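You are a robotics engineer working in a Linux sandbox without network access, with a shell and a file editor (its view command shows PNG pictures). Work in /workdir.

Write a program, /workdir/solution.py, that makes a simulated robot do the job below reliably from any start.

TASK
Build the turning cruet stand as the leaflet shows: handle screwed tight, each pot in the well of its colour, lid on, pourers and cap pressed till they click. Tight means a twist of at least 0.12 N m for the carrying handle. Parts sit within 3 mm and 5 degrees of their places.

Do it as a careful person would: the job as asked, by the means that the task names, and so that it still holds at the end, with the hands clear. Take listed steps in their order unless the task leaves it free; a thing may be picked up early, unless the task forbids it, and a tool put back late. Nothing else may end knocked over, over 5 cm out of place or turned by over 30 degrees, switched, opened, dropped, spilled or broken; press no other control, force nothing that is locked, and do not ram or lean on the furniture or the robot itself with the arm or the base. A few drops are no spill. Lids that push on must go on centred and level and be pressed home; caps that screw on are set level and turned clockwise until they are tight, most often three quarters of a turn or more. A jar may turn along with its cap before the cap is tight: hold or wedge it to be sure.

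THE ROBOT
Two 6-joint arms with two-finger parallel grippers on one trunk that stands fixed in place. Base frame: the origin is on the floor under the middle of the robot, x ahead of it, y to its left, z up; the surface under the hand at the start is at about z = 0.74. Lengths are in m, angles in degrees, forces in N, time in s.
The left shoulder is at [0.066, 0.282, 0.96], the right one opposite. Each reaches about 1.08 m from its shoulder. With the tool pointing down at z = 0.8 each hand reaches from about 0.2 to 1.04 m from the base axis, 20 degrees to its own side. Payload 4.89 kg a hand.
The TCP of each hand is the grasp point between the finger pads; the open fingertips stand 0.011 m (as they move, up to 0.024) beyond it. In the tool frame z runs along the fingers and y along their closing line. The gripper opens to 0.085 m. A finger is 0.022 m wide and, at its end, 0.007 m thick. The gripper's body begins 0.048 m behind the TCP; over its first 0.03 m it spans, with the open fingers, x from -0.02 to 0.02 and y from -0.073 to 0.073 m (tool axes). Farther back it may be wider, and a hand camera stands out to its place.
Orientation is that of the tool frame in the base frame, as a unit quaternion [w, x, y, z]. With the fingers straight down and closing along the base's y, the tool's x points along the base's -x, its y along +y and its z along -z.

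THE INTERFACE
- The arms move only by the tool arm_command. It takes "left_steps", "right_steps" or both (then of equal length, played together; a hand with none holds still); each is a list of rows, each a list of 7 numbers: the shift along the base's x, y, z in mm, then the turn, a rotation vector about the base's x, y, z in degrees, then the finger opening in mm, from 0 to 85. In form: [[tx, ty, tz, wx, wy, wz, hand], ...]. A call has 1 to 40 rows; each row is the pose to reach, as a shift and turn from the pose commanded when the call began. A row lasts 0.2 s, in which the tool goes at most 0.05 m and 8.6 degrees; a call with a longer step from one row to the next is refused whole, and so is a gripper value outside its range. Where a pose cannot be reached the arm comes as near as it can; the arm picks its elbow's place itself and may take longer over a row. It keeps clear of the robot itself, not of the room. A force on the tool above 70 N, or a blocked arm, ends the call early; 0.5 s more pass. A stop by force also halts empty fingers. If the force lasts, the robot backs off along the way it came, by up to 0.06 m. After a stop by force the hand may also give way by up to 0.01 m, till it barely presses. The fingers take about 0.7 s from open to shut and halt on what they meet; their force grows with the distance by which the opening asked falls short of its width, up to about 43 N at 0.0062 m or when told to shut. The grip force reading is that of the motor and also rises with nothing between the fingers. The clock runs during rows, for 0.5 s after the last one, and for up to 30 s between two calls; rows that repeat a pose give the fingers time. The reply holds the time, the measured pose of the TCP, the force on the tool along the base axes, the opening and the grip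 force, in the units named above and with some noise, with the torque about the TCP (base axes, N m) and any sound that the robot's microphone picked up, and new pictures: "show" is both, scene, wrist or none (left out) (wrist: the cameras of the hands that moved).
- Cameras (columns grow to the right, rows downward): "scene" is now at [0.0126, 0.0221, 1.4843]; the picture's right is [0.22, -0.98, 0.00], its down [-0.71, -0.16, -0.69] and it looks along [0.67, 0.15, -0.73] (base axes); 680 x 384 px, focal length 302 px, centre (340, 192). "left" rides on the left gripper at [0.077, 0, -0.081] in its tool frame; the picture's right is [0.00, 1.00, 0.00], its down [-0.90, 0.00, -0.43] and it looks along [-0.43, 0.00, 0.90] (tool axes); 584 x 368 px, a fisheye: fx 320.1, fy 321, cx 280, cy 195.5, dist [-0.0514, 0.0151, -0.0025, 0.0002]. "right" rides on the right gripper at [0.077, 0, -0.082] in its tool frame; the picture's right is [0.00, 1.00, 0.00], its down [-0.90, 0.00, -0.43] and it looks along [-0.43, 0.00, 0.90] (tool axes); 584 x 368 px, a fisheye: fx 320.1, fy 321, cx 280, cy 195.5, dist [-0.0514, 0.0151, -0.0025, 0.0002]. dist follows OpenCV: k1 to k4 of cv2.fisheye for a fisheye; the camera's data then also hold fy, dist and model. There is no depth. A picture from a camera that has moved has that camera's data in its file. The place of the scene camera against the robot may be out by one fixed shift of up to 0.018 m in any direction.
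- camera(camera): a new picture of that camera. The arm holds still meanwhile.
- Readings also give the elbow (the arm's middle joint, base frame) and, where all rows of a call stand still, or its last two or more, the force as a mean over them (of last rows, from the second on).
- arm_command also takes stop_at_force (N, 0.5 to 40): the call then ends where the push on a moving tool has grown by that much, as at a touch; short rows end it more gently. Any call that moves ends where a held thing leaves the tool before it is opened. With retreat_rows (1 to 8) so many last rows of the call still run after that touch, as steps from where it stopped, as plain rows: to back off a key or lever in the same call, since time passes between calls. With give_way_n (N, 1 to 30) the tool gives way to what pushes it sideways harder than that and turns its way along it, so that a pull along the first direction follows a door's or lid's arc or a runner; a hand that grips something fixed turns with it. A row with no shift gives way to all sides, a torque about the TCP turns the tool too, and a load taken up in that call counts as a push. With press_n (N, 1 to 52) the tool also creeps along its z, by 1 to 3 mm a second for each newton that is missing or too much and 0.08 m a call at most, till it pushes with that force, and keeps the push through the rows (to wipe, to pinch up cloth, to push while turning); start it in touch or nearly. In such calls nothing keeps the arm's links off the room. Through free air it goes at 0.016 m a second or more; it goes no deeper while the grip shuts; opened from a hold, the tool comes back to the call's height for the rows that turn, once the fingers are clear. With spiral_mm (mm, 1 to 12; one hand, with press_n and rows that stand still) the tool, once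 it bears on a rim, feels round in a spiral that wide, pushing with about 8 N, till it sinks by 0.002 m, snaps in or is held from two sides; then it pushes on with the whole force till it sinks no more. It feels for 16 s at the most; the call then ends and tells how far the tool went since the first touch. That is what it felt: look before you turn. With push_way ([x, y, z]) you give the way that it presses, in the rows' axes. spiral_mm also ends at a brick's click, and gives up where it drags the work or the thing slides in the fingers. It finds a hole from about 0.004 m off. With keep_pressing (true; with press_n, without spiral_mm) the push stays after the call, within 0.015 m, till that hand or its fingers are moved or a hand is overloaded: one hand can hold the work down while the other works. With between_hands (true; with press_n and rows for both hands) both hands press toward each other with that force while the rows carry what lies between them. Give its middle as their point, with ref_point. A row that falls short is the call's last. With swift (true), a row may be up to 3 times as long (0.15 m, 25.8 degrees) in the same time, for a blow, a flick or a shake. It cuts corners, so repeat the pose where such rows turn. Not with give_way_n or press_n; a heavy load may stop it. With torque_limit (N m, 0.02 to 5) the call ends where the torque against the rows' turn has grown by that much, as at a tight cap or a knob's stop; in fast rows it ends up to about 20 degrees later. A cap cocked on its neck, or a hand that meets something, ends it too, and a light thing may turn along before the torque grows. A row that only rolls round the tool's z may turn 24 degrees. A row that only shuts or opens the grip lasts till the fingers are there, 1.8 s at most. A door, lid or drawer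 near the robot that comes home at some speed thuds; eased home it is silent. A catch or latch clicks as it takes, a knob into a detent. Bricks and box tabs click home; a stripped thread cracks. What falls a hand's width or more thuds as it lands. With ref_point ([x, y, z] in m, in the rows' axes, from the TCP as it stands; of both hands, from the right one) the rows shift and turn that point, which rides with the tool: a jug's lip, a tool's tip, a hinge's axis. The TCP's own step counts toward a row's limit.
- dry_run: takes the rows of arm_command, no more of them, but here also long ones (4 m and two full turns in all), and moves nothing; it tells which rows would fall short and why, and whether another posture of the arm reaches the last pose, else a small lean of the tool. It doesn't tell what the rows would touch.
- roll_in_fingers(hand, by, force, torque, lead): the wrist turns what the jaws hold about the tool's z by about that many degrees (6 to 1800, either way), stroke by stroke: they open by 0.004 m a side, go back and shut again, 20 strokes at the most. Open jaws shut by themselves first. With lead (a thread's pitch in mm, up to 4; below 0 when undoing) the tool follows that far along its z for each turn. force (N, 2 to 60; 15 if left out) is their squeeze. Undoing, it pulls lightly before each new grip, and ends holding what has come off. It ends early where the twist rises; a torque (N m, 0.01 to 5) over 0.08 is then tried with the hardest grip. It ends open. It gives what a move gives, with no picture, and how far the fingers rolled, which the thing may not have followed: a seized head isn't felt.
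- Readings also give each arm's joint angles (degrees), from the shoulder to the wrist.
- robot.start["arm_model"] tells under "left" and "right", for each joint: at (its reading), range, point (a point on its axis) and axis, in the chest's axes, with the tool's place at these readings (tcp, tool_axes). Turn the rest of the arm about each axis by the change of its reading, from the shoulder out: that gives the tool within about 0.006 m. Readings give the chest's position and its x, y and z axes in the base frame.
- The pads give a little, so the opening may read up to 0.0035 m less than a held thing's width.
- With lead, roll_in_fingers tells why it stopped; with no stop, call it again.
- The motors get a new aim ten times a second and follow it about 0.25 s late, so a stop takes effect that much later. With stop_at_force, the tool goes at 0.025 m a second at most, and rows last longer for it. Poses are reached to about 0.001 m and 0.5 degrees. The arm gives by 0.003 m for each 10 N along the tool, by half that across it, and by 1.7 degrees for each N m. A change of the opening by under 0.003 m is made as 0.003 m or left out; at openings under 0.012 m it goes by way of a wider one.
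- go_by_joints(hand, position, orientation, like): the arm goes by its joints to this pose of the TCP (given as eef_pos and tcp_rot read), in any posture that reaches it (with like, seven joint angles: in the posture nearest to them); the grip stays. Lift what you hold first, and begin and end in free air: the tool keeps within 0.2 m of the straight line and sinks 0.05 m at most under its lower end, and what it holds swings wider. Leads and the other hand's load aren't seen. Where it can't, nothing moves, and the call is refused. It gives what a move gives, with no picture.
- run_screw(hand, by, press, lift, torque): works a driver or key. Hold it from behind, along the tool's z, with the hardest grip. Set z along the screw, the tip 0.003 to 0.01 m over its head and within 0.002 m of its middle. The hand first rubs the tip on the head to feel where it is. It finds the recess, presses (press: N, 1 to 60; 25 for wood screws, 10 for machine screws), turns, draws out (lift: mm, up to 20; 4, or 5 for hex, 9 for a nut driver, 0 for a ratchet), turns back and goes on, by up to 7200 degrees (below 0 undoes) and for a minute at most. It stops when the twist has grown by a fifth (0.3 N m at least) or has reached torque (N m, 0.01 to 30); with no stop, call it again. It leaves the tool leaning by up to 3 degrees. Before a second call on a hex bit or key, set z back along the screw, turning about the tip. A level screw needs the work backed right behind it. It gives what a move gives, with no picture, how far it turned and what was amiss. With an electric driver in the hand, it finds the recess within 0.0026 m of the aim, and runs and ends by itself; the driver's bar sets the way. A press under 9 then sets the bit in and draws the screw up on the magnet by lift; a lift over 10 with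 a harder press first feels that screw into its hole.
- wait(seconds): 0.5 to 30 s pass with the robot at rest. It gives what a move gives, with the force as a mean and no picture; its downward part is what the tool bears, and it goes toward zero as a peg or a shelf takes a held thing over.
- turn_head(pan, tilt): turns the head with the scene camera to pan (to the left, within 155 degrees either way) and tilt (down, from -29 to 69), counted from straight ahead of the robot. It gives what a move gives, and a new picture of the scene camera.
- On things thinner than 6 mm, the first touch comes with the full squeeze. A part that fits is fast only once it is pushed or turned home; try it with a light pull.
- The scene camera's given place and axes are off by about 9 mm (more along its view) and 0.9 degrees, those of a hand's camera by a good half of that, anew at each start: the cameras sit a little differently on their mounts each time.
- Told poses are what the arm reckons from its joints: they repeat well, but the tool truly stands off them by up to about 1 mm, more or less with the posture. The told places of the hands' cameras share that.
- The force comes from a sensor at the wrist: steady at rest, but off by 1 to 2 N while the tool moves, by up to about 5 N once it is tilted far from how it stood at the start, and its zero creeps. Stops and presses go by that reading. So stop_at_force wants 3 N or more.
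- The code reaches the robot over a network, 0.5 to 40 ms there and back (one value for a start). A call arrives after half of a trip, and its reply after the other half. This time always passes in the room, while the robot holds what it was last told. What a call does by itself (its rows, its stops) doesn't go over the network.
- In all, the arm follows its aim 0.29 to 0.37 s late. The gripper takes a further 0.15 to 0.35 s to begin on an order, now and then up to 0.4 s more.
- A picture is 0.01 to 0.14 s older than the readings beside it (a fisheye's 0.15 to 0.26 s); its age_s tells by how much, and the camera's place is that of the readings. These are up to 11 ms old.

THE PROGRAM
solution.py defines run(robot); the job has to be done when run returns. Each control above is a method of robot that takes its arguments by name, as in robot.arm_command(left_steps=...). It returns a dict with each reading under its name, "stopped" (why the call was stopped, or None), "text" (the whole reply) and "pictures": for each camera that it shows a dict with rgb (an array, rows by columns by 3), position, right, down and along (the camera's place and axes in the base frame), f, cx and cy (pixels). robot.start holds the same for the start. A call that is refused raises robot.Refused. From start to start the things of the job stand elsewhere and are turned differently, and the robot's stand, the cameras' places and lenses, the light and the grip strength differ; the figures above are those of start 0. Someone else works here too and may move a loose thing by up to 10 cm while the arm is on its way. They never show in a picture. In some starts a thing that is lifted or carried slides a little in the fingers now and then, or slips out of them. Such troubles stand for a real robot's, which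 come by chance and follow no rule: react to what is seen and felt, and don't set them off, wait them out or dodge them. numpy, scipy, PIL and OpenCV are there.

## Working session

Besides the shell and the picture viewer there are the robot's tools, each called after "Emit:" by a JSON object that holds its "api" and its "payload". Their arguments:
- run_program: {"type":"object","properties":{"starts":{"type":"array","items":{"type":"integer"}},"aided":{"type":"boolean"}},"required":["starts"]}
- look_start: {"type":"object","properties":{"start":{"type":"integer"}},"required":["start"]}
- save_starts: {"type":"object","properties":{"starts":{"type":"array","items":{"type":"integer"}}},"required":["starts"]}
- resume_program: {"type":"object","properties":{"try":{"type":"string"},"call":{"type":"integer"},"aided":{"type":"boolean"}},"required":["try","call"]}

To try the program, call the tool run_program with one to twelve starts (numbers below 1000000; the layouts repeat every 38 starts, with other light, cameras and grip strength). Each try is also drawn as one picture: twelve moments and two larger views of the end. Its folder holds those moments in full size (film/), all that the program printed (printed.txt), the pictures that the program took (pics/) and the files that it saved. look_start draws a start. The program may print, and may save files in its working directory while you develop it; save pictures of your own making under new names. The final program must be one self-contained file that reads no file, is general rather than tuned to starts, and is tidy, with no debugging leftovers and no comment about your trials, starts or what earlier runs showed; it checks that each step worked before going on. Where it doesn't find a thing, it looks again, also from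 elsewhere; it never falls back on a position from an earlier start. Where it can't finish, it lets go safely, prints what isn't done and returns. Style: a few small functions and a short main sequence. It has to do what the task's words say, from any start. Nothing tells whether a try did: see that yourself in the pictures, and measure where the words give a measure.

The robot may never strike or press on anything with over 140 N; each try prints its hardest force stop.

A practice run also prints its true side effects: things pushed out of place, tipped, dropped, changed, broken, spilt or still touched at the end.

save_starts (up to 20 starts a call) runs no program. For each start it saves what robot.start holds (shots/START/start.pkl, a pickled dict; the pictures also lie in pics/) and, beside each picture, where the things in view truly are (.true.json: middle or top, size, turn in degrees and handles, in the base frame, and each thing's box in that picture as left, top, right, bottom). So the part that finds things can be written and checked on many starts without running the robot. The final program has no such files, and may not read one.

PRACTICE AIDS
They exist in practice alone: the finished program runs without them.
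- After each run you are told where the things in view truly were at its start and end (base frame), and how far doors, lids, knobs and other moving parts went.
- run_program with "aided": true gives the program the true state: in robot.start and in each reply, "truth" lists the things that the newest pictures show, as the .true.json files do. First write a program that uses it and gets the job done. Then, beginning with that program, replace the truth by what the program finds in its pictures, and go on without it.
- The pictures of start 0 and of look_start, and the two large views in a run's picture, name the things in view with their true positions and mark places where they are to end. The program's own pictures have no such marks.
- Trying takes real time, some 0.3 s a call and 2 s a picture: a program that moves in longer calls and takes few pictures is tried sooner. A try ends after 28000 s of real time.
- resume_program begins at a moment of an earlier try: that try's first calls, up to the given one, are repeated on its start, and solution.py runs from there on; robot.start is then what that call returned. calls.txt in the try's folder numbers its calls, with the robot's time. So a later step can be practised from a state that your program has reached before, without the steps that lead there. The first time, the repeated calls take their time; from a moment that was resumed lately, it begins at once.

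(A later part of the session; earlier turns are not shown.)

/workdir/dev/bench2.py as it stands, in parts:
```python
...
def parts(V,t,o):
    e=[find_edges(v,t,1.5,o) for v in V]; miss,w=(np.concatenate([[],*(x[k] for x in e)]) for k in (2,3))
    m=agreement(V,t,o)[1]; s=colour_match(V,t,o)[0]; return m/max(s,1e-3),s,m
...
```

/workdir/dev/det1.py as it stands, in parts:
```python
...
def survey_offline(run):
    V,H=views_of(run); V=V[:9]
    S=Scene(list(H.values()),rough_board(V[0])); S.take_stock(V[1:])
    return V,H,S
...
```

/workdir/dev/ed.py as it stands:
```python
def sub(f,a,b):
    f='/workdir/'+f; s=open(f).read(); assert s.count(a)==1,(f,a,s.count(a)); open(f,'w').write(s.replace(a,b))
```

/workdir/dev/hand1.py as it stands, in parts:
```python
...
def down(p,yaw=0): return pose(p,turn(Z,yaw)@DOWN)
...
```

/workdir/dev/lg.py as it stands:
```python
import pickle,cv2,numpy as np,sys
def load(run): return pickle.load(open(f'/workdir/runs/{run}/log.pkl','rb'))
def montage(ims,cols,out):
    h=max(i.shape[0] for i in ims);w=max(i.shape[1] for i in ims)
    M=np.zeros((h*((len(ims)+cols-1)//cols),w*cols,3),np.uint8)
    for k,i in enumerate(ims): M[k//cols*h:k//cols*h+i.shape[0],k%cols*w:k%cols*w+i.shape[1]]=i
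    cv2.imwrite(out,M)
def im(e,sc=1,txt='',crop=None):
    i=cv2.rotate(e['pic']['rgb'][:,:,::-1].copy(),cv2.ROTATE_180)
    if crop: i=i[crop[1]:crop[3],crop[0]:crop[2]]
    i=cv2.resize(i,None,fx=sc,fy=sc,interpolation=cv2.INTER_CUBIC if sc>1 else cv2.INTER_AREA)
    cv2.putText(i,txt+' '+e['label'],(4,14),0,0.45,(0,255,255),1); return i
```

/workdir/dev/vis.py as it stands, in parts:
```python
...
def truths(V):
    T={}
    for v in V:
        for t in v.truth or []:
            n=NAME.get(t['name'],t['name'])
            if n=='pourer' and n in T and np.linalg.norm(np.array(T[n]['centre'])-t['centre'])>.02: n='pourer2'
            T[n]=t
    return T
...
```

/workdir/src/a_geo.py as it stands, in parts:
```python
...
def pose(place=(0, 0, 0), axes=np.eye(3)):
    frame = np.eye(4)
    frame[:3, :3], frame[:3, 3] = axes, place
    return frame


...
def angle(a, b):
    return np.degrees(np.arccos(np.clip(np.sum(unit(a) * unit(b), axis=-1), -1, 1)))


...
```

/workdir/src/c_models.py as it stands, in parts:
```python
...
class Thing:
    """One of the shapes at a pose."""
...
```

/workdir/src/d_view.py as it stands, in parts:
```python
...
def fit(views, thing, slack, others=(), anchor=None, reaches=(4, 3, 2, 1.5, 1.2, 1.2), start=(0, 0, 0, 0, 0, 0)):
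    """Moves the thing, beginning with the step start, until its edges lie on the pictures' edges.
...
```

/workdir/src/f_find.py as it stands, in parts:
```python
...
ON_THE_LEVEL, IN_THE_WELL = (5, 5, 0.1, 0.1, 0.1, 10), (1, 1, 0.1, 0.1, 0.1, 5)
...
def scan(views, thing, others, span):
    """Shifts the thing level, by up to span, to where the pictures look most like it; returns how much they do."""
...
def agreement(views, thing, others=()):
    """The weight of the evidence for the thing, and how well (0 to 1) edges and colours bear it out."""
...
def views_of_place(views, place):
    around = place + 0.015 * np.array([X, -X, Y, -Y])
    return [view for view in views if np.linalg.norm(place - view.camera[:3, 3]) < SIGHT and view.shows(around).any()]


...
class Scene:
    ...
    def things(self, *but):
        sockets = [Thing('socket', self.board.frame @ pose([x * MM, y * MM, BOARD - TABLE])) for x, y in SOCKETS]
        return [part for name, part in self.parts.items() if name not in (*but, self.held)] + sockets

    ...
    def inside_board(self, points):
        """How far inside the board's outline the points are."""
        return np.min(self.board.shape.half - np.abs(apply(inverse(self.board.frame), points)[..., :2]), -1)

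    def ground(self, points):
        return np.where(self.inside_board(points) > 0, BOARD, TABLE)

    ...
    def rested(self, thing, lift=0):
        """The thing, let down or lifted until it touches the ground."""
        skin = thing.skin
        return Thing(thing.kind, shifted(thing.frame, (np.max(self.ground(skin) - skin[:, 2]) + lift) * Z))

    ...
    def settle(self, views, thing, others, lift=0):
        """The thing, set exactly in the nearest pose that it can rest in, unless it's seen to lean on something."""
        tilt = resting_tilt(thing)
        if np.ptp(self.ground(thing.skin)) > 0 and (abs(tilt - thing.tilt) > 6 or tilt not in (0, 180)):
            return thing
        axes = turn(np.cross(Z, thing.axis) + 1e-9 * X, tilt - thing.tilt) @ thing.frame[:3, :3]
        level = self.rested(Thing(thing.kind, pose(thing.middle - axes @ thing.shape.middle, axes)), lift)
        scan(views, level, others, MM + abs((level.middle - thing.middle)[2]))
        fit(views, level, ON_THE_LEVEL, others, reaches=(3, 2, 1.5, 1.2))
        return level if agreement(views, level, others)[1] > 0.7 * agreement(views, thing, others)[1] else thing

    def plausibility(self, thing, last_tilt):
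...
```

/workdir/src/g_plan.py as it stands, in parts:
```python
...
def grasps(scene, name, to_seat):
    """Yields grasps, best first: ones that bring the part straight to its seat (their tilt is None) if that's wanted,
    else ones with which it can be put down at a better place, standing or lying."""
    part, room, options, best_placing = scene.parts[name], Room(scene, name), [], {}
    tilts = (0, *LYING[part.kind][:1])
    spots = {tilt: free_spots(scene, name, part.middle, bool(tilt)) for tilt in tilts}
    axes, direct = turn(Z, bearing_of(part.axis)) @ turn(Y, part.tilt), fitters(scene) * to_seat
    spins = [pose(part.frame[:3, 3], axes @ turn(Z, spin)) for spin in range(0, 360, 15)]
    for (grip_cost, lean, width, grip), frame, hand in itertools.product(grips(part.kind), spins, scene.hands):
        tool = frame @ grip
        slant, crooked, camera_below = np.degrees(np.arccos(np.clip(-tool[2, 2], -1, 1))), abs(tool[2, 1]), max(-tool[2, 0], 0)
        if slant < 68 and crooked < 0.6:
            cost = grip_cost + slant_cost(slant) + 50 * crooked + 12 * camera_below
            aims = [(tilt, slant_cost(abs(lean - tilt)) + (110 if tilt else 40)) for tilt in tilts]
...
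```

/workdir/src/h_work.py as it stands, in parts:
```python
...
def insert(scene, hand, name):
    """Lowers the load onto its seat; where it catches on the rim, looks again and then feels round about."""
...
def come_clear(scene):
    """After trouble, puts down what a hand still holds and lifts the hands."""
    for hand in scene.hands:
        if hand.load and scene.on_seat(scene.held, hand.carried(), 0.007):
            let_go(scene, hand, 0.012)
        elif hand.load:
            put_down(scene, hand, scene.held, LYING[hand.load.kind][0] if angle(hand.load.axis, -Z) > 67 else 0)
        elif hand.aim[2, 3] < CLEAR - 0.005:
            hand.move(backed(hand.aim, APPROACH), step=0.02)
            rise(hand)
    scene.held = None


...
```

```bash
cd /workdir; cat src/a_geo.py src/c_models.py src/e_arm.py; cat dev/mk.sh dev/trace.py dev/logwrap.py dev/digest.py dev/ed.py
```

```text
import heapq
import itertools
from collections import deque, namedtuple
from functools import cached_property, lru_cache

import cv2
import numpy as np
from scipy.spatial import cKDTree
from scipy.spatial.transform import Rotation

MM = 0.001
X, Y, Z = np.eye(3)
DOWN = np.diag([-1.0, 1.0, -1.0])


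# ---------------------------------------------------------------- poses (4 x 4 matrices)

def unit(v):
    return v / np.maximum(np.linalg.norm(v, axis=-1, keepdims=True), 1e-12)


def turn(axis, degrees):
    return Rotation.from_rotvec(np.radians(degrees) * unit(np.asarray(axis, float))).as_matrix()


def pose(place=(0, 0, 0), axes=np.eye(3)):
    frame = np.eye(4)
    frame[:3, :3], frame[:3, 3] = axes, place
    return frame


def inverse(frame):
    return pose(-frame[:3, :3].T @ frame[:3, 3], frame[:3, :3].T)


def apply(frame, points):
    return np.asarray(points) @ frame[:3, :3].T + frame[:3, 3]


def shifted(frame, by):
    return pose(frame[:3, 3] + by, frame[:3, :3])


def nudge(step):
    """The small move that shifts by step[:3] and turns by the rotation vector step[3:]."""
    return pose(step[:3], Rotation.from_rotvec(step[3:]).as_matrix())


def angle(a, b):
    return np.degrees(np.arccos(np.clip(np.sum(unit(a) * unit(b), axis=-1), -1, 1)))


def distance(a, b):
    return np.linalg.norm(a[:3, 3] - b[:3, 3])


def turned_between(a, b):
    return np.degrees(np.arccos(np.clip((np.sum(a[:3, :3] * b[:3, :3]) - 1) / 2, -1, 1)))


def swing(a, b):
    """The least rotation that takes direction a to direction b."""
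    axis = np.cross(a, b)
    if np.linalg.norm(axis) < 1e-9:
        axis = np.cross(a, X if abs(a[0]) < 0.9 else Y)
    return turn(axis, angle(a, b))


def heading(degrees):
    return np.array([np.cos(np.radians(degrees)), np.sin(np.radians(degrees)), 0.0])



def cup(colour, radius):
    return [colour, (0, 5), (radius + 2.5, 5), (radius + 2.5, 16.6), (radius, 16.6), (radius, 7), (0, 7)]


def cruet(colour):
    return Shape([colour, (0, 0), (20, 0), (22, 2), (22, 50), (20.1, 55.4), (17, 60.6), (11.5, 65), (11.5, 74), (12.8, 76.3),
                  (12.8, 78), (9, 78), (9, 60), (0, 60)])


TABLE, BOARD = 0.740, 0.752
WELLS = {'pot': (39.6, 39.6), 'holder': (-39.6, 39.6), 'soy': (-39.6, -39.6), 'vinegar': (39.6, -39.6)}
SOCKETS = ((-90, 140), (-70, -160), (-70, -210))
SHAPES = {
    'board': Sheet('board', (168.3, -369, 12), (168.3, 369, 12), (-168.3, 369, 12), (-168.3, -369, 12)),
    'leaflet': Sheet('white', (0, 0, 2), (138, 0, 265), (138, 420, 265), (0, 420, 2)),
    'socket': Shape(['board', (9, 0), (12, 0), (12, 14), (9, 14), (9, 0)]),
    'foot': Shape(['dark', (0, 0), (75, 0), (75, 6), (50, 14), (28, 20), (5.9, 20),
                   'steel', (5.9, 68.7), (3.9, 68.7), (3.9, 80), (2.8, 81), (0, 81)]),
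    'ring': Shape(['steel', (7.8, 0), (25, 0), (26, 1), (26, 8.8), (24.8, 10), (7.8, 10), (7.8, 0)]),
    'turntable': Shape(['bamboo', (7.5, 0), (86, 0), (86, 5.5), (16, 5.5), (16, 37.6), (14.2, 39.5), (7.5, 39.5), (7.5, 0)],
                       (WELLS['pot'], cup('red', 25.5)), (WELLS['holder'], cup('green', 17.5)),
                       (WELLS['soy'], cup('brown', 23.5)), (WELLS['vinegar'], cup('white', 23.5))),
    'handle': Shape(['steel', (0, 0), (8.6, 0), (8.6, 14), (6.3, 16), (6.3, 58.6), 'brown', (11.4, 58.6), (14.4, 61.4),
                     (14.4, 80), (10.6, 84), (0, 84)]),
    'holder': Shape(['green', (0, 0), (15, 0), (16, 1), (16, 49.6), (13.2, 49.6), (13.2, 58), (11.4, 58),
                     'bamboo', (11.4, 58.8), (0, 58.8)]),
    'pot': Shape(['red', (0, 0), (21.6, 0), (24, 2), (24, 40.7), (22.7, 42), (20.8, 42), (20.2, 26), (0, 26)]),
    'soy': cruet('brown'),
    'vinegar': cruet('white'),
    'pourer': Shape(['steel', (0, 0), (6.2, 0), (7.5, 2), (7.5, 8.8), (12.5, 8.8), (12.5, 18.8), (4.5, 21), (2.8, 36), (0, 36)]),
    'lid': Shape(['red', (0, 0), (17, 0), (19.5, 8), (24, 8), (24, 9.3), (8, 17), (8, 26.7), (4.3, 30), (0, 30)]),
    'cap': Shape(['green', (0, 16), (14.5, 16), (14.5, 0), (16.8, 0), (16.8, 16.6), (14.2, 18.8), (1.8, 18.8), 'dark', (0, 18.8)]),
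}

# Where the fingers take a part: its width there, the heights of the grip and of the two ends of the straight wall,
# and how far at most the fingertips pass the grip's middle.
Hold = namedtuple('Hold', 'width height low high bite')
HOLDS = {kind: Hold(*np.array(sizes) * MM) for kind, sizes in {
    'foot': (11.8, 56, 20, 68, 12), 'ring': (52, 6, 0, 10, 3.5), 'turntable': (32, 29, 6, 37, 8), 'handle': (30, 70, 61, 80, 9),
    'holder': (32, 40, 1, 49, 9), 'pot': (48, 33, 2, 40, 7), 'soy': (44, 42, 2, 50, 10), 'vinegar': (44, 42, 2, 50, 10),
    'pourer': (25, 15, 9, 19, 4), 'lid': (16, 23.5, 16, 27, 5), 'cap': (34, 10, 0, 17, 5)}.items()}

# In the leaflet's order: what each part goes on, how high above that one's underside it ends up,
# and how far above its seat it first meets it.
Seat = namedtuple('Seat', 'host height depth')
SEATS = {name: Seat(host, height * MM, depth * MM) for name, (host, height, depth) in {
    'ring': ('foot', 20, 61), 'turntable': ('foot', 30, 51), 'handle': ('foot', 75, 6),
    'holder': ('turntable', 7, 9.6), 'pot': ('turntable', 7, 9.6), 'vinegar': ('turntable', 7, 9.6), 'soy': ('turntable', 7, 9.6),
    'pourer': ('vinegar', 69, 9), 'pourer 2': ('soy', 69, 9), 'lid': ('pot', 35, 7), 'cap': ('holder', 50, 9)}.items()}
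THREAD_LENGTH, THREAD_PITCH = 5 * MM, 1.25 * MM

# The tilts at which a part comes to rest on its side; it is laid down at the first.
LYING = {'soy': (90,), 'vinegar': (90,), 'holder': (90,), 'pot': (90,), 'cap': (90,), 'pourer': (90, 54.4, 119.4), 'handle': (84.5,),
         'lid': (133,), 'ring': (), 'turntable': (), 'foot': ()}


class Thing:
    """One of the shapes at a pose."""

    def __init__(self, kind, frame):
        self.kind, self.shape, self.frame = kind, SHAPES[kind], frame

    @property
    def middle(self):
        return apply(self.frame, self.shape.middle)

    @property
    def axis(self):
        return self.frame[:3, 2]

    @property
    def tilt(self):
        return angle(self.axis, Z)

    @property
    def skin(self):
        return apply(self.frame, self.shape.skin)


# ---------------------------------------------------------------- the arms

UPPER_ARM, FOREARM, FULL_STRETCH, WIDE_OPEN = 0.425, 0.392, 0.810, 0.085
UNDERSIDE = np.array([np.cos(dip) * heading(bearing) - np.sin(dip) * Z
                      for dip, step in ((0, 30), (0.6, 36), (1.15, 60)) for bearing in range(0, 360, step)])


class Trouble(Exception):
    """A step went wrong."""


def tool_axes(angles):
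    return turn(Z, angles[0]) @ Rotation.from_euler('YXZ', angles[1:], degrees=True).as_matrix() @ DOWN


def facing(place, bearing):
    """The tool pose with the fingers straight down and the camera looking along the bearing."""
    return pose(place, turn(Z, bearing) @ DOWN)


def backed(tool, by):
    return shifted(tool, -by * tool[:3, 2])


def box_points(low, high, spacing):
    """Points on the faces of a box."""
    lines = [np.linspace(a, b, int(np.ceil((b - a) / spacing)) + 1) for a, b in zip(low, high)]
    points = np.stack(np.meshgrid(*lines), -1).reshape(-1, 3)
    return points[np.any((points == low) | (points == high), 1)]


@lru_cache
def gripper_points(*gaps):
    """Points on the gripper and its camera, in the tool frame, with the fingers at each of the openings."""
    boxes = [([-0.024, -0.045, -0.105], [0.024, 0.045, -0.046], 0.016), ([-0.04, -0.04, -0.2], [0.04, 0.04, -0.1], 0.027),
             ([0.05, -0.022, -0.125], [0.105, 0.022, -0.072], 0.016), ([-0.058, -0.022, -0.12], [-0.03, 0.022, -0.079], 0.016)]
    for gap, side in itertools.product(gaps, (1, -1)):
        tip, half = fingertip(gap), gap / 2
        for x, y, z, spacing in ((0.011, (half, half + 0.007), (tip - 0.008, tip), 0.004),
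                                 (0.011, (half, half + 0.014), (tip - 0.036, tip - 0.007), 0.008),
                                 (0.02, (half, max(half + 0.032, 0.05)), (-0.095, tip - 0.04), 0.016)):
            boxes.append(([-x, min(np.multiply(y, side)), z[0]], [x, max(np.multiply(y, side)), z[1]], spacing))
    return np.concatenate([box_points(*box) for box in boxes])


class Hand:
    """One arm with its gripper and camera, and the load that it holds (a Thing posed in the tool frame) by a width."""

    def __init__(self, robot, name):
        self.robot, self.name, self.side = robot, name, 1 if name == 'left' else -1
        self.shoulder = np.array([0.06, 0.42 * self.side, 0.96])
        self.home = facing([0.42, 0.36 if name == 'left' else -0.45, 1.12], 0)
        self.read(robot.start)
        self.aim, self.opening, self.load, self.width, self.clicked = self.tool, WIDE_OPEN, None, 0, False
        picture = robot.start['pictures'][name]
        axes = Rotation.from_matrix(np.transpose([picture['right'], picture['down'], picture['along']])).as_matrix()
        self.mount, self.board_light = inverse(self.tool) @ pose(picture['position'], axes), np.ones(3, np.float32)

    def read(self, reply):
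        turned = Rotation.from_quat(np.roll(reply[self.name + '_tcp_rot'], -1))
        self.tool = pose(reply[self.name + '_eef_pos'], turned.as_matrix())
        self.gap, self.reply = reply[self.name + '_finger_gap'], reply

    def carried(self, tool=None):
        """The load as it lies in the room."""
        return Thing(self.load.kind, (self.tool if tool is None else tool) @ self.load.frame)

    def posture(self, tool):
        """The angles (swivel, pitch, lean, roll) that bring the tool there, and the three wrist joints' places."""
        last = tool[:3, 3] - 0.242 * tool[:3, 2]
        x, y = (last - self.shoulder)[:2]
        swivel = np.degrees(np.arctan2(y, x) + self.side * np.arcsin(min(0.134 / np.hypot(x, y), 1)))
        ahead = heading(swivel)
        aside = np.array([-ahead[1], ahead[0], 0])
        local = np.array([ahead, aside, Z]) @ tool[:3, :3] @ DOWN
        pitch = np.arctan2(local[0, 2], local[2, 2])
        middle = last - 0.1 * (np.cos(pitch) * ahead - np.sin(pitch) * Z)
        rest = np.degrees([pitch, -np.arcsin(np.clip(local[1, 2], -1, 1)), np.arctan2(local[1, 0], local[1, 1])])
        return np.array([swivel, *rest]), np.array([middle + 0.134 * self.side * aside, middle, last])

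    def stretch(self, tool):
        return np.linalg.norm(self.posture(tool)[1][0] - self.shoulder)

    def strain(self, tool):
        """How awkward the pose is for the arm; infinite where it can't be reached."""
        (_, pitch, lean, roll), wrist = self.posture(tool)
        stretch = np.linalg.norm(wrist[0] - self.shoulder)
        if stretch > FULL_STRETCH - 0.002 or abs(roll) > 165 or abs(lean) > 65 or wrist[:, 0].min() < 0.2:
            return np.inf
        return 0.02 * abs(roll) + 0.1 * abs(lean) + 400 * max(stretch - 0.785, 0) + 300 * max(0.26 - wrist[:, 0].min(), 0)

    def arm_points(self, tool):
        """Points on the wrist and the forearm."""
        wrist = self.posture(tool)[1]
        span = wrist[0] - self.shoulder
        along = min((span @ span + UPPER_ARM ** 2 - FOREARM ** 2) / (2 * np.linalg.norm(span)), UPPER_ARM)
        elbow = self.shoulder + along * unit(span) + np.sqrt(UPPER_ARM ** 2 - along ** 2) * unit(Z - span * span[2] / (span @ span))
        centres = np.r_[np.linspace(wrist[0], elbow, 6), [wrist[:2].mean(0)], wrist[1:]]
        return (centres[:, None] + 0.065 * UNDERSIDE).reshape(-1, 3)

    def within_reach(self, tool):
        """The pose, drawn toward the shoulder if it's too far away."""
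        while (excess := self.stretch(tool) - FULL_STRETCH) > 0:
            tool = shifted(tool, (excess + MM) * unit((self.shoulder - tool[:3, 3]) * [1, 1, 0]))
        return tool

    def line(self, start, goal, step=0.04):
        """Poses along a straight way, on which the wrist never winds past its limits."""
        first, last = self.posture(start)[0], self.posture(goal)[0]
        shift, change = goal[:3, 3] - start[:3, 3], last - first
        count = int(max(np.linalg.norm(shift) / step, (abs(change[0] + change[3]) + np.abs(change[1:3]).sum()) / 7.5)) + 1
        while True:
            way = [start] + [self.within_reach(pose(start[:3, 3] + t * shift, tool_axes(first + t * change)))
                             for t in np.linspace(0, 1, count + 1)[1:]]
            if all(turned_between(a, b) < 8 and distance(a, b) < 0.048 for a, b in zip(way, way[1:])):
                return way[1:]
            count += 1

    def rows(self, way):
        turns = Rotation.from_matrix([tool[:3, :3] @ self.aim[:3, :3].T for tool in way]).as_rotvec(degrees=True)
        for last, this in zip(turns, turns[1:]):
            this -= 360 * unit(this) * (np.linalg.norm(this - last) > 180)
        rows = np.c_[[(tool - self.aim)[:3, 3] / MM for tool in way], turns, [self.opening / MM] * len(way)]
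        return {self.name + '_steps': rows.tolist()}

    def can_reach(self, *goals):
        """Whether the robot itself finds that the arm gets to each of the goals in turn."""
        way = [tool for start, goal in zip((self.aim, *goals), goals) for tool in self.line(start, goal)[::-4][::-1]]
        return 'fall short' not in self.robot.dry_run(**self.rows(way[:40]))['text']

    def follow(self, way, **options):
        """Goes through the poses; returns why the arm stopped early, if it did."""
        for part in (way[i:i + 40] for i in range(0, len(way), 40)):
            self.read(self.robot.arm_command(**self.rows(part), **options))
            self.clicked |= any(sound in self.reply['text'] for sound in ('snap', 'click'))
            self.aim = self.tool if self.reply['stopped'] or 'press_n' in options else part[-1]
            if self.load and self.gap < self.width - 0.005:
                self.read(self.robot.wait(seconds=1.5))
                self.load, self.width = self.load if self.gap > 0.004 else None, self.gap
                raise Trouble('a part has slipped')
            if self.reply['stopped']:
                return self.reply['stopped']

    def move(self, *goals, step=0.04):
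        """Goes to each goal in turn and comes to rest; where the arm has given way, it makes that good."""
        for allowed in (0.0015, 0.004):
            way = [self.aim]
            for goal in goals:
                way += self.line(way[-1], goal, step) + [self.within_reach(goal)]
            if stopped := self.follow(way[1:] + way[-1:]):
                raise Trouble(f'the {self.name} arm was stopped: {stopped}')
            if distance(self.tool, self.aim) < allowed and turned_between(self.tool, self.aim) < 800 * allowed:
                return
            self.aim, goals = self.tool, goals[-1:]
        raise Trouble(f'the {self.name} arm fell short')

    def feel(self, start, shift, force, step):
        """Goes to the start and slowly on by the shift, until it touches something; returns how much of that was left."""
        goal = shifted(start, shift)
        if not self.follow(self.line(self.aim, start, 0.005) + [start] + self.line(start, goal, step) + [goal], stop_at_force=force):
            return 0
        left = (goal - self.tool)[:3, 3] @ unit(shift)
        self.aim = shifted(goal, -left * unit(shift))
        return left

    def set_fingers(self, opening):
        self.opening = opening
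        self.follow([self.aim] * 2)

    def look(self):
        return View(self.robot.camera(camera=self.name)['pictures'][self.name], self)
#!/bin/sh
# mk.sh extra files...  -> solution.py
cd /workdir; cat src/[a-z]_*.py "$@" > solution.py


# ---- development trace
def _mm(x): return np.round(np.array(x)*1000,1).tolist()
_LAST={}
def _t(h): return f"[{len(h.robot.log)-1} t{max(x.reply['time_s'] for x in _LAST.get('hands',[h])):.0f}]"
def _true(view,thing):
    ts=[t for t in getattr(view,'truth',None) or [] if _NAME.get(t['name'])==thing.kind]
    if not ts: return ''
    t=min(ts,key=lambda t:np.linalg.norm(thing.middle-t['centre']))
    return f" err{_mm(thing.middle-t['centre'])}/{thing.tilt-t['tilt']:.0f}"
_NAME={'iron foot':'foot','bearing ring':'ring','bamboo turntable':'turntable','soy sauce cruet':'soy','vinegar cruet':'vinegar','chilli pot':'pot','chilli pot lid':'lid','toothpick holder':'holder','carrying handle':'handle','steel pourer':'pourer','toothpick cap':'cap'}
def _look(self):
    d=self.robot.camera(camera=self.name); v=View(d['pictures'][self.name],self); v.truth=d.get('truth'); v.k=len(self.robot.log)-1; return v
Hand.look=_look
def _wrap(owner,name,after):
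    f=getattr(owner,name) if owner else globals()[name]
    def g(*a,**k):
        r=f(*a,**k); after(r,*a,**k); return r
    if owner: setattr(owner,name,g)
    else: globals()[name]=g
_OUT=open('trace.txt','w',buffering=1)
def _p(*a): print(*a,file=_OUT)
def _stock(r,S,V):
    _LAST['hands']=S.hands
    _p('stock',' '.join(f"{n}:{_mm(p.middle)}/{p.tilt:.0f}"+next((e for e in (_true(v,p) for v in V) if e),'') for n,p in S.parts.items()),'missing',[n for n in PARTS if n not in S.parts])
_wrap(Scene,'take_stock',_stock); _wrap(Scene,'locate_loose',_stock)
def _track(r,S,V,n,last):
    if len(V)==1: _p('  track',n,V[0].k,'%.2f'%r.match,_mm(r.thing.middle),'d',_mm(np.linalg.norm(r.thing.middle-last.middle)),_true(V[0],r.thing))
_wrap(Scene,'track',_track)
_wrap(Scene,'search',lambda r,S,V,n,last=None: (len(V)!=8 or last) and _p('  search',n,V[0].k,'%.2f'%r.match,r.thing and (_mm(r.thing.middle),round(r.thing.tilt),_true(V[0],r.thing))))
_ll=Scene.locate_load
def _load(S,v,h,*a):
    b=h.load; _ll(S,v,h,*a); _p('  load',v.k,'%.0f %.2f'%agreement([v],h.carried(),S.things()),'moved',_mm(h.load.middle-b.middle),'%.1f'%angle(h.load.axis,b.axis),_true(v,h.carried()))
Scene.locate_load=_load
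_wrap(None,'best_grasp',lambda g,S,n,to: _p(_t(S.hands[0]),'grasp',n,g and f"{g.hand.name} slant {angle(g.tool[:3,2],-Z):.0f} lean {angle(g.tool[:3,2],-S.parts[n].axis):.0f} open {_mm(g.opening)} w {_mm(g.width)} tilt {g.tilt}"))
_wrap(Hand,'feel',lambda r,h,*a: _p('  feel',len(h.robot.log)-1,'left',_mm(r),'err',_mm((h.tool-h.aim)[:3,3]),'F',h.reply[h.name+'_force']))
_wrap(Hand,'set_fingers',lambda r,h,o: o==0 and _p('  shut gap',_mm(h.gap),'err',_mm((h.tool-h.aim)[:3,3]),'F',h.reply[h.name+'_force']))
def _follow(r,h,way,**k):
    x=[l for l in h.reply['text'].split('\n') if 'heard' in l or 'short' in l]
    if x or 'press_n' in k or (r and 'stop_at_force' not in k): _p('  call',len(h.robot.log)-1,k,r,x,_mm(h.tool[:3,3]),h.reply[h.name+'_force'])
_wrap(Hand,'follow',_follow)
_wrap(None,'screw_tight',lambda r,S,h: _p('  screwed',r,_mm(S.screwed_in),_mm(h.tool[:3,3]),[l for l in h.reply['text'].split('\n') if not l.startswith(('left','right','chest','head'))]))
FASTENERS['handle']=screw_tight
_wrap(Hand,'can_reach',lambda r,h,*g: r or _p('  unreachable',h.robot.log[-1][2]['text'][:200]))
_ti=Trouble.__init__
def _tinit(s,*a): _ti(s,*a); _p('!! TROUBLE',*a)
Trouble.__init__=_tinit
_FITS=[]
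def _keep(what,V,t,others):
    _FITS.append(dict(what=what,ks=[v.k for v in V],mounts={v.hand.name:v.hand.mount for v in V},kind=t.kind,frame=t.frame.copy(),others=[(o.kind,o.frame.copy()) for o in others]))
_wrap(Scene,'track',lambda r,S,V,n,last: _keep('track',V,r.thing,S.in_sight(n)))
_wrap(Scene,'search',lambda r,S,V,n,last=None: r.thing and _keep('search',V,r.thing,S.in_sight(n)))
_wrap(Scene,'locate_load',lambda r,S,v,h,*a: _keep('load',[v],h.carried(),S.things()))
_wrap(Scene,'take_stock',lambda r,S,V: _FITS.append(dict(what='scene',ks=[],board=S.board.frame,leaflet=S.leaflet.frame,cloth=S.cloth)))
_run0=run
def run(robot):
    import pickle
    try: _run0(robot)
    finally: pickle.dump(_FITS,open('fits.pkl','wb'))


# ---- development logging
import pickle, time as _time
class _Log:
    def __init__(s, robot):
        s._r=robot; s.start=robot.start; s.Refused=robot.Refused; s.log=[('start',{},s._pack(robot.start))]
    def _pack(s,d):
        d=dict(d)
        if d.get('pictures'): d['pictures']={k:dict(p,rgb=cv2.imencode('.png',np.asarray(p['rgb']))[1]) for k,p in d['pictures'].items()}
        return d
    def __getattr__(s,name):
        def call(**kw):
            try: d=getattr(s._r,name)(**kw)
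            except s.Refused as e: s.log.append((name,kw,{'refused':str(e)})); raise
            s.log.append((name,kw,s._pack(d))); return d
        return call
_run=run
def run(robot):
    r=_Log(robot); t=_time.process_time()
    try: _run(r)
    finally:
        pickle.dump(r.log,open('log.pkl','wb')); print('calls',len(r.log)-1,'cpu',round(_time.process_time()-t))
"""digest.py run.. : the unusual lines of the traces"""
import sys,re
for run in sys.argv[1:]:
    L=open(f'/workdir/runs/{run}/trace.txt').read().split('\n'); print('==',run); cur=''; feels=0
    for i,l in enumerate(L):
        show=False
        if ' grasp ' in l:
            cur=l; feels=0
        m=re.search(r'err\[(.*?)\]/(-?\d+)',l)
        if l.startswith('stock'):
            bad=[x for x in re.findall(r'(\w+(?: 2)?):\[[^\]]*\]/(\d+) err\[(.*?)\]/(-?\d+)',l) if max(abs(float(z)) for z in x[2].split(','))>2.5 or abs(int(x[3]))>6]
            miss=l[l.index('missing'):]
            if bad or miss!='missing []': print('   stock',bad,miss)
            continue
        if l.startswith('!!') or 'unreachable' in l or 'short' in l or 'thud' in l or 'crack' in l or 'None' in l and ' grasp ' in l and l.endswith(' None') and 'tilt' not in l: show=True
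        if l.startswith('  search') and not (m and max(abs(float(z)) for z in m.group(1).split(','))<2.5 and abs(int(m.group(2)))<5) and not l.endswith('None'): show=True
        if l.startswith(('  track','  load')) and m and (max(abs(float(z)) for z in m.group(1).split(','))>2.2 or abs(int(m.group(2)))>3): show=True
        if l.startswith('  track') and float(re.search(r' \d+ (\d\.\d\d) ',l).group(1))<.33: show=True
        if l.startswith('  track') and float(re.search(r' d (\d+\.\d)',l).group(1))>6: show=True
        if l.startswith('  load'):
            mv=re.search(r'(\d\.\d\d) moved \[(.*?)\] (\S+)',l)
            if float(mv.group(1))<.25 or max(abs(float(z)) for z in mv.group(2).split(','))>2 or float(mv.group(3))>3: show=True
        if l.startswith('  feel'):
            feels+=1
            if feels>2: show=True
        if l.startswith('  screwed') and not l.startswith('  screwed True'): show=True
        if l.startswith('  call') and ('press_n' not in l or re.search(r"'press_n': (38|46|52)",l)): show=True
        if show:
            if cur: print(' ',cur[:110]); cur=''
            print(' ',l[:190])
def sub(f,a,b):
    f='/workdir/'+f; s=open(f).read(); assert s.count(a)==1,(f,a,s.count(a)); open(f,'w').write(s.replace(a,b))
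```

```bash
cd /workdir/dev; python - <<'E'
from ed import sub
sub('src/c_models.py',"""# The tilts at which a part comes to rest on its side; it is laid down at the first.
LYING = {'soy': (90,), 'vinegar': (90,), 'holder': (90,), 'pot': (90,), 'cap': (90,), 'pourer': (90, 54.4, 119.4), 'handle': (84.5,),
         'lid': (133,), 'ring': (), 'turntable': (), 'foot': ()}
""","""# The tilts at which a part comes to rest on its side, and those at which it can be put down.
LYING = {'soy': (90,), 'vinegar': (90,), 'holder': (90,), 'pot': (90,), 'cap': (90,), 'pourer': (90, 54.4, 119.4), 'handle': (84.5,),
         'lid': (133,), 'ring': (), 'turntable': (), 'foot': ()}
PLACEABLE = {kind: (0, *(tilt for tilt in tilts[:1] if tilt <= 90)) for kind, tilts in LYING.items()}
""")
sub('src/g_plan.py',"    tilts = (0, *LYING[part.kind][:1])\n","    tilts = PLACEABLE[part.kind]\n")
sub('src/h_work.py',"LYING[hand.load.kind][0] if angle(hand.load.axis, -Z) > 67 else 0","PLACEABLE[hand.load.kind][-1 if angle(hand.load.axis, -Z) > 67 else 0]")
E
cd /workdir; sh dev/mk.sh dev/trace.py dev/logwrap.py; python -c "import solution"; rm -f trace.txt; cd dev; cat dets.sh; time timeout 560 bash dets.sh 2>&1 | tail -45
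```

```text
bash det.sh > /tmp/det.out; cat /tmp/det.out | sed 's/ | /\n/g' | awk '/^start/{printf "\n%s %s %s:",$1,$2,$3} /!!!|NONE/{printf " [%s]",$0}'

start39 34s 2053:
start40 31s 2007:
start41 40s 2039:
start44 72s 1972:
start46 73s 1954:
start47 61s 2006:
start48 39s 1927:
start50 45s 1941:
start51 54s 1985:
start53 87s 1967:
start54 66s 1942:
start55 58s 1881: [ring 2.8/10 0.62!!!]
real	5m49.449s
user	8m51.533s
sys	0m0.790s
```

```bash
cd /workdir/dev; cat det.sh det1.py; grep start55 /tmp/det.out; grep -n PLACEABLE ../src/*.py
```

```text
export OMP_NUM_THREADS=1; (python det1.py 013_start{39,40,41,44,46,47} > /tmp/o1 &  python det1.py 013_start{48,50,51,53,54,55} > /tmp/o2; wait); cat /tmp/o1 /tmp/o2
from vis import *
import time
def survey_offline(run):
    V,H=views_of(run); V=V[:9]
    S=Scene(list(H.values()),rough_board(V[0])); S.take_stock(V[1:])
    return V,H,S
if __name__=='__main__':
  for run in sys.argv[1:] or RUNS:
    t0=time.time(); V,H,S=survey_offline(run); T=truths(V); o=[]
    for n in PARTS:
        f=S.parts.get(n)
        if f is None: o.append(f'{n}: NONE'); continue
        x=min((x for k,x in T.items() if k.startswith(kind_of(n))),key=lambda x:np.linalg.norm(f.middle-x['centre']))
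        e=np.linalg.norm(f.middle-x['centre'])*1000; dt=angle(f.axis,Z)-x['tilt']
        o.append(f"{n[:4]} {e:.1f}/{dt:.0f} {agreement(views_of_place(V[1:],f.middle),f,S.things(n))[1]:.2f}"+('!!!' if e>3 or abs(dt)>8 else ''))
    print(run[4:],f'{time.time()-t0:.0f}s',len(S.cloth),' | '.join(o),flush=True)
start55 58s 1881 turn 0.3/0 0.43 | foot 0.8/0 0.58 | soy 0.8/0 0.38 | vine 0.8/0 0.70 | pot 1.0/0 0.54 | hold 0.8/0 0.48 | hand 0.7/1 0.63 | lid 0.9/0 0.71 | cap 0.7/-0 0.58 | ring 2.8/10 0.62!!! | pour 1.1/-0 0.46 | pour 1.1/-0 0.47
../src/c_models.py:57:PLACEABLE = {kind: (0, *(tilt for tilt in tilts[:1] if tilt <= 90)) for kind, tilts in LYING.items()}
../src/g_plan.py:157:    tilts = PLACEABLE[part.kind]
../src/h_work.py:260:            put_down(scene, hand, scene.held, PLACEABLE[hand.load.kind][-1 if angle(hand.load.axis, -Z) > 67 else 0])
```

```bash
cd /workdir/dev; cat vis.py; cat > /tmp/t55.py <<'E'
import sys; sys.path.insert(0,'/workdir/dev')
from det1 import *
V,H,S=survey_offline('013_start55'); T=truths(V)
r=S.parts['ring']; print(r.middle,r.tilt,r.axis,S.inside_board(r.middle),S.inside_board(r.skin).min(),S.inside_board(r.skin).max()); print({k:(x['centre'],x['tilt']) for k,x in T.items() if k.startswith('ring')})
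near=views_of_place(V[1:],r.middle); o=S.things('ring')
print(agreement(near,r,o))
lv=S.rested(Thing('ring',pose(r.middle)));print(lv.middle)
scan(near,lv,o,.003); fit(near,lv,ON_THE_LEVEL,o,reaches=(3,2,1.5,1.2)); print(lv.middle,agreement(near,lv,o))
E
timeout 300 python /tmp/t55.py
```

```text
import sys,pickle,glob,json
sys.path.insert(0,'/workdir/dev')
for f in sorted(glob.glob('/workdir/src/[a-z]_*.py')): exec(compile(open(f).read(),f,'exec'))
from lg import *
np.set_printoptions(suppress=True,precision=3,linewidth=160)
NAME={'iron foot':'foot','bearing ring':'ring','bamboo turntable':'turntable','soy sauce cruet':'soy','vinegar cruet':'vinegar','chilli pot':'pot','chilli pot lid':'lid','toothpick holder':'holder','carrying handle':'handle','steel pourer':'pourer','toothpick cap':'cap'}
M0=pose([0.077,0,-0.0815],Rotation.from_euler('ZYX',[90,0,-25.5],degrees=True).as_matrix())
def campose(p):
    return pose(p['position'],Rotation.from_matrix(np.array([p['right'],p['down'],p['along']]).T).as_matrix())
def draw(view,items,sc=2,rgb=None):
    i=cv2.resize((view.rgb if rgb is None else rgb)[:,:,::-1].copy(),None,fx=sc,fy=sc,interpolation=cv2.INTER_CUBIC)
    for t in items:
        P,T,N,C_,O=t.shape.contour(apply(inverse(t.frame),view.camera[:3,3])); P=apply(t.frame,P)
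        if not len(P): continue
        s=view.shows(P,[x for x in items if x is not t and x.kind!='board'])
        for (u,v),o in zip((view.pixels(P[s])+0.5)*sc-0.5,O[s]):
            u,v=int(round(u)),int(round(v))
            i[max(v,0):v+1+(sc>2),max(u,0):u+1+(sc>2)]=(0,255,255) if o else (255,0,255)
    return cv2.rotate(i,cv2.ROTATE_180)
def unpack(d):
    d=dict(d)
    if d.get('pictures'): d['pictures']={k:dict(p,rgb=cv2.imdecode(p['rgb'],1)) for k,p in d['pictures'].items()}
    return d
class Replay:
    """Plays back a logged try."""
    class Refused(Exception): pass
    class End(BaseException): pass
    def __init__(s,run):
        s.log=load(run); s.start=unpack(s.log[0][2]); s.k=0
    def __getattr__(s,name):
        def call(**kw):
            s.k+=1
            if s.k>=len(s.log) or s.log[s.k][0]!=name: raise s.End(s.k)
            d=s.log[s.k][2]
            if 'refused' in d: raise s.Refused(d['refused'])
            return unpack(d)
        return call
def views_of(run):
    """All hand views of a logged try: (call index, hand name, View, truth); and the hands."""
    r=Replay(run); H={n:Hand(r,n) for n in('left','right')}; out=[]
    for k,(name,kw,d) in enumerate(r.log[1:],1):
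        if 'left_eef_pos' in d:
            for h in H.values(): h.read(d)
        if name=='camera' and kw['camera'] in H:
            h=H[kw['camera']]; v=View(unpack(d)['pictures'][h.name],h); v.k,v.name,v.truth=k,h.name,d.get('truth'); out.append(v)
    return out,H
def truths(V):
    T={}
    for v in V:
        for t in v.truth or []:
            n=NAME.get(t['name'],t['name'])
            if n=='pourer' and n in T and np.linalg.norm(np.array(T[n]['centre'])-t['centre'])>.02: n='pourer2'
            T[n]=t
    return T
def dmount(h): return np.r_[(h.mount[:3,3]-M0[:3,3])*1000,Rotation.from_matrix(h.mount[:3,:3]@M0[:3,:3].T).as_rotvec(degrees=True)].round(2)
RUNS=sorted(x.split('/')[-1] for x in glob.glob('/workdir/runs/013_*'))
[0.476 0.195 0.76 ] 9.788774121347108 [-0.17  -0.012  0.985] -0.00025101385840936574 -0.026399057321303376 0.025815428673270135
{'ring': ([0.477, 0.195, 0.757], 0)}
(np.float64(36.43421951038915), np.float64(0.6207795701981476))
[0.476 0.195 0.757]
[0.477 0.195 0.757] (np.float64(47.779918275533824), np.float64(0.6956650874069936))
```

```bash
cd /workdir/dev; python - <<'E'
from ed import sub
sub('src/f_find.py',"""        if np.ptp(self.ground(thing.skin)) > 0 and (abs(tilt - thing.tilt) > 6 or tilt not in (0, 180)):
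            return thing
""","""        over_the_edge = np.ptp(self.ground(thing.skin)) > 0 and (abs(tilt - thing.tilt) > 6 or tilt not in (0, 180))
""")
sub('src/f_find.py',"""        return level if agreement(views, level, others)[1] > 0.7 * agreement(views, thing, others)[1] else thing
""","""        needed = (1 if over_the_edge else 0.7) * agreement(views, thing, others)[1]
        return level if agreement(views, level, others)[1] > needed else thing
""")
E
timeout 300 python det1.py 013_start55; cd /workdir; sh dev/mk.sh dev/trace.py dev/logwrap.py
```

```text
start55 45s 1883 turn 0.3/0 0.43 | foot 0.8/0 0.58 | soy 0.9/0 0.37 | vine 0.8/0 0.70 | pot 1.0/0 0.54 | hold 0.8/0 0.48 | hand 0.7/1 0.63 | lid 0.9/0 0.71 | cap 0.7/-0 0.58 | ring 0.2/0 0.70 | pour 1.1/-0 0.46 | pour 1.1/-0 0.48
```

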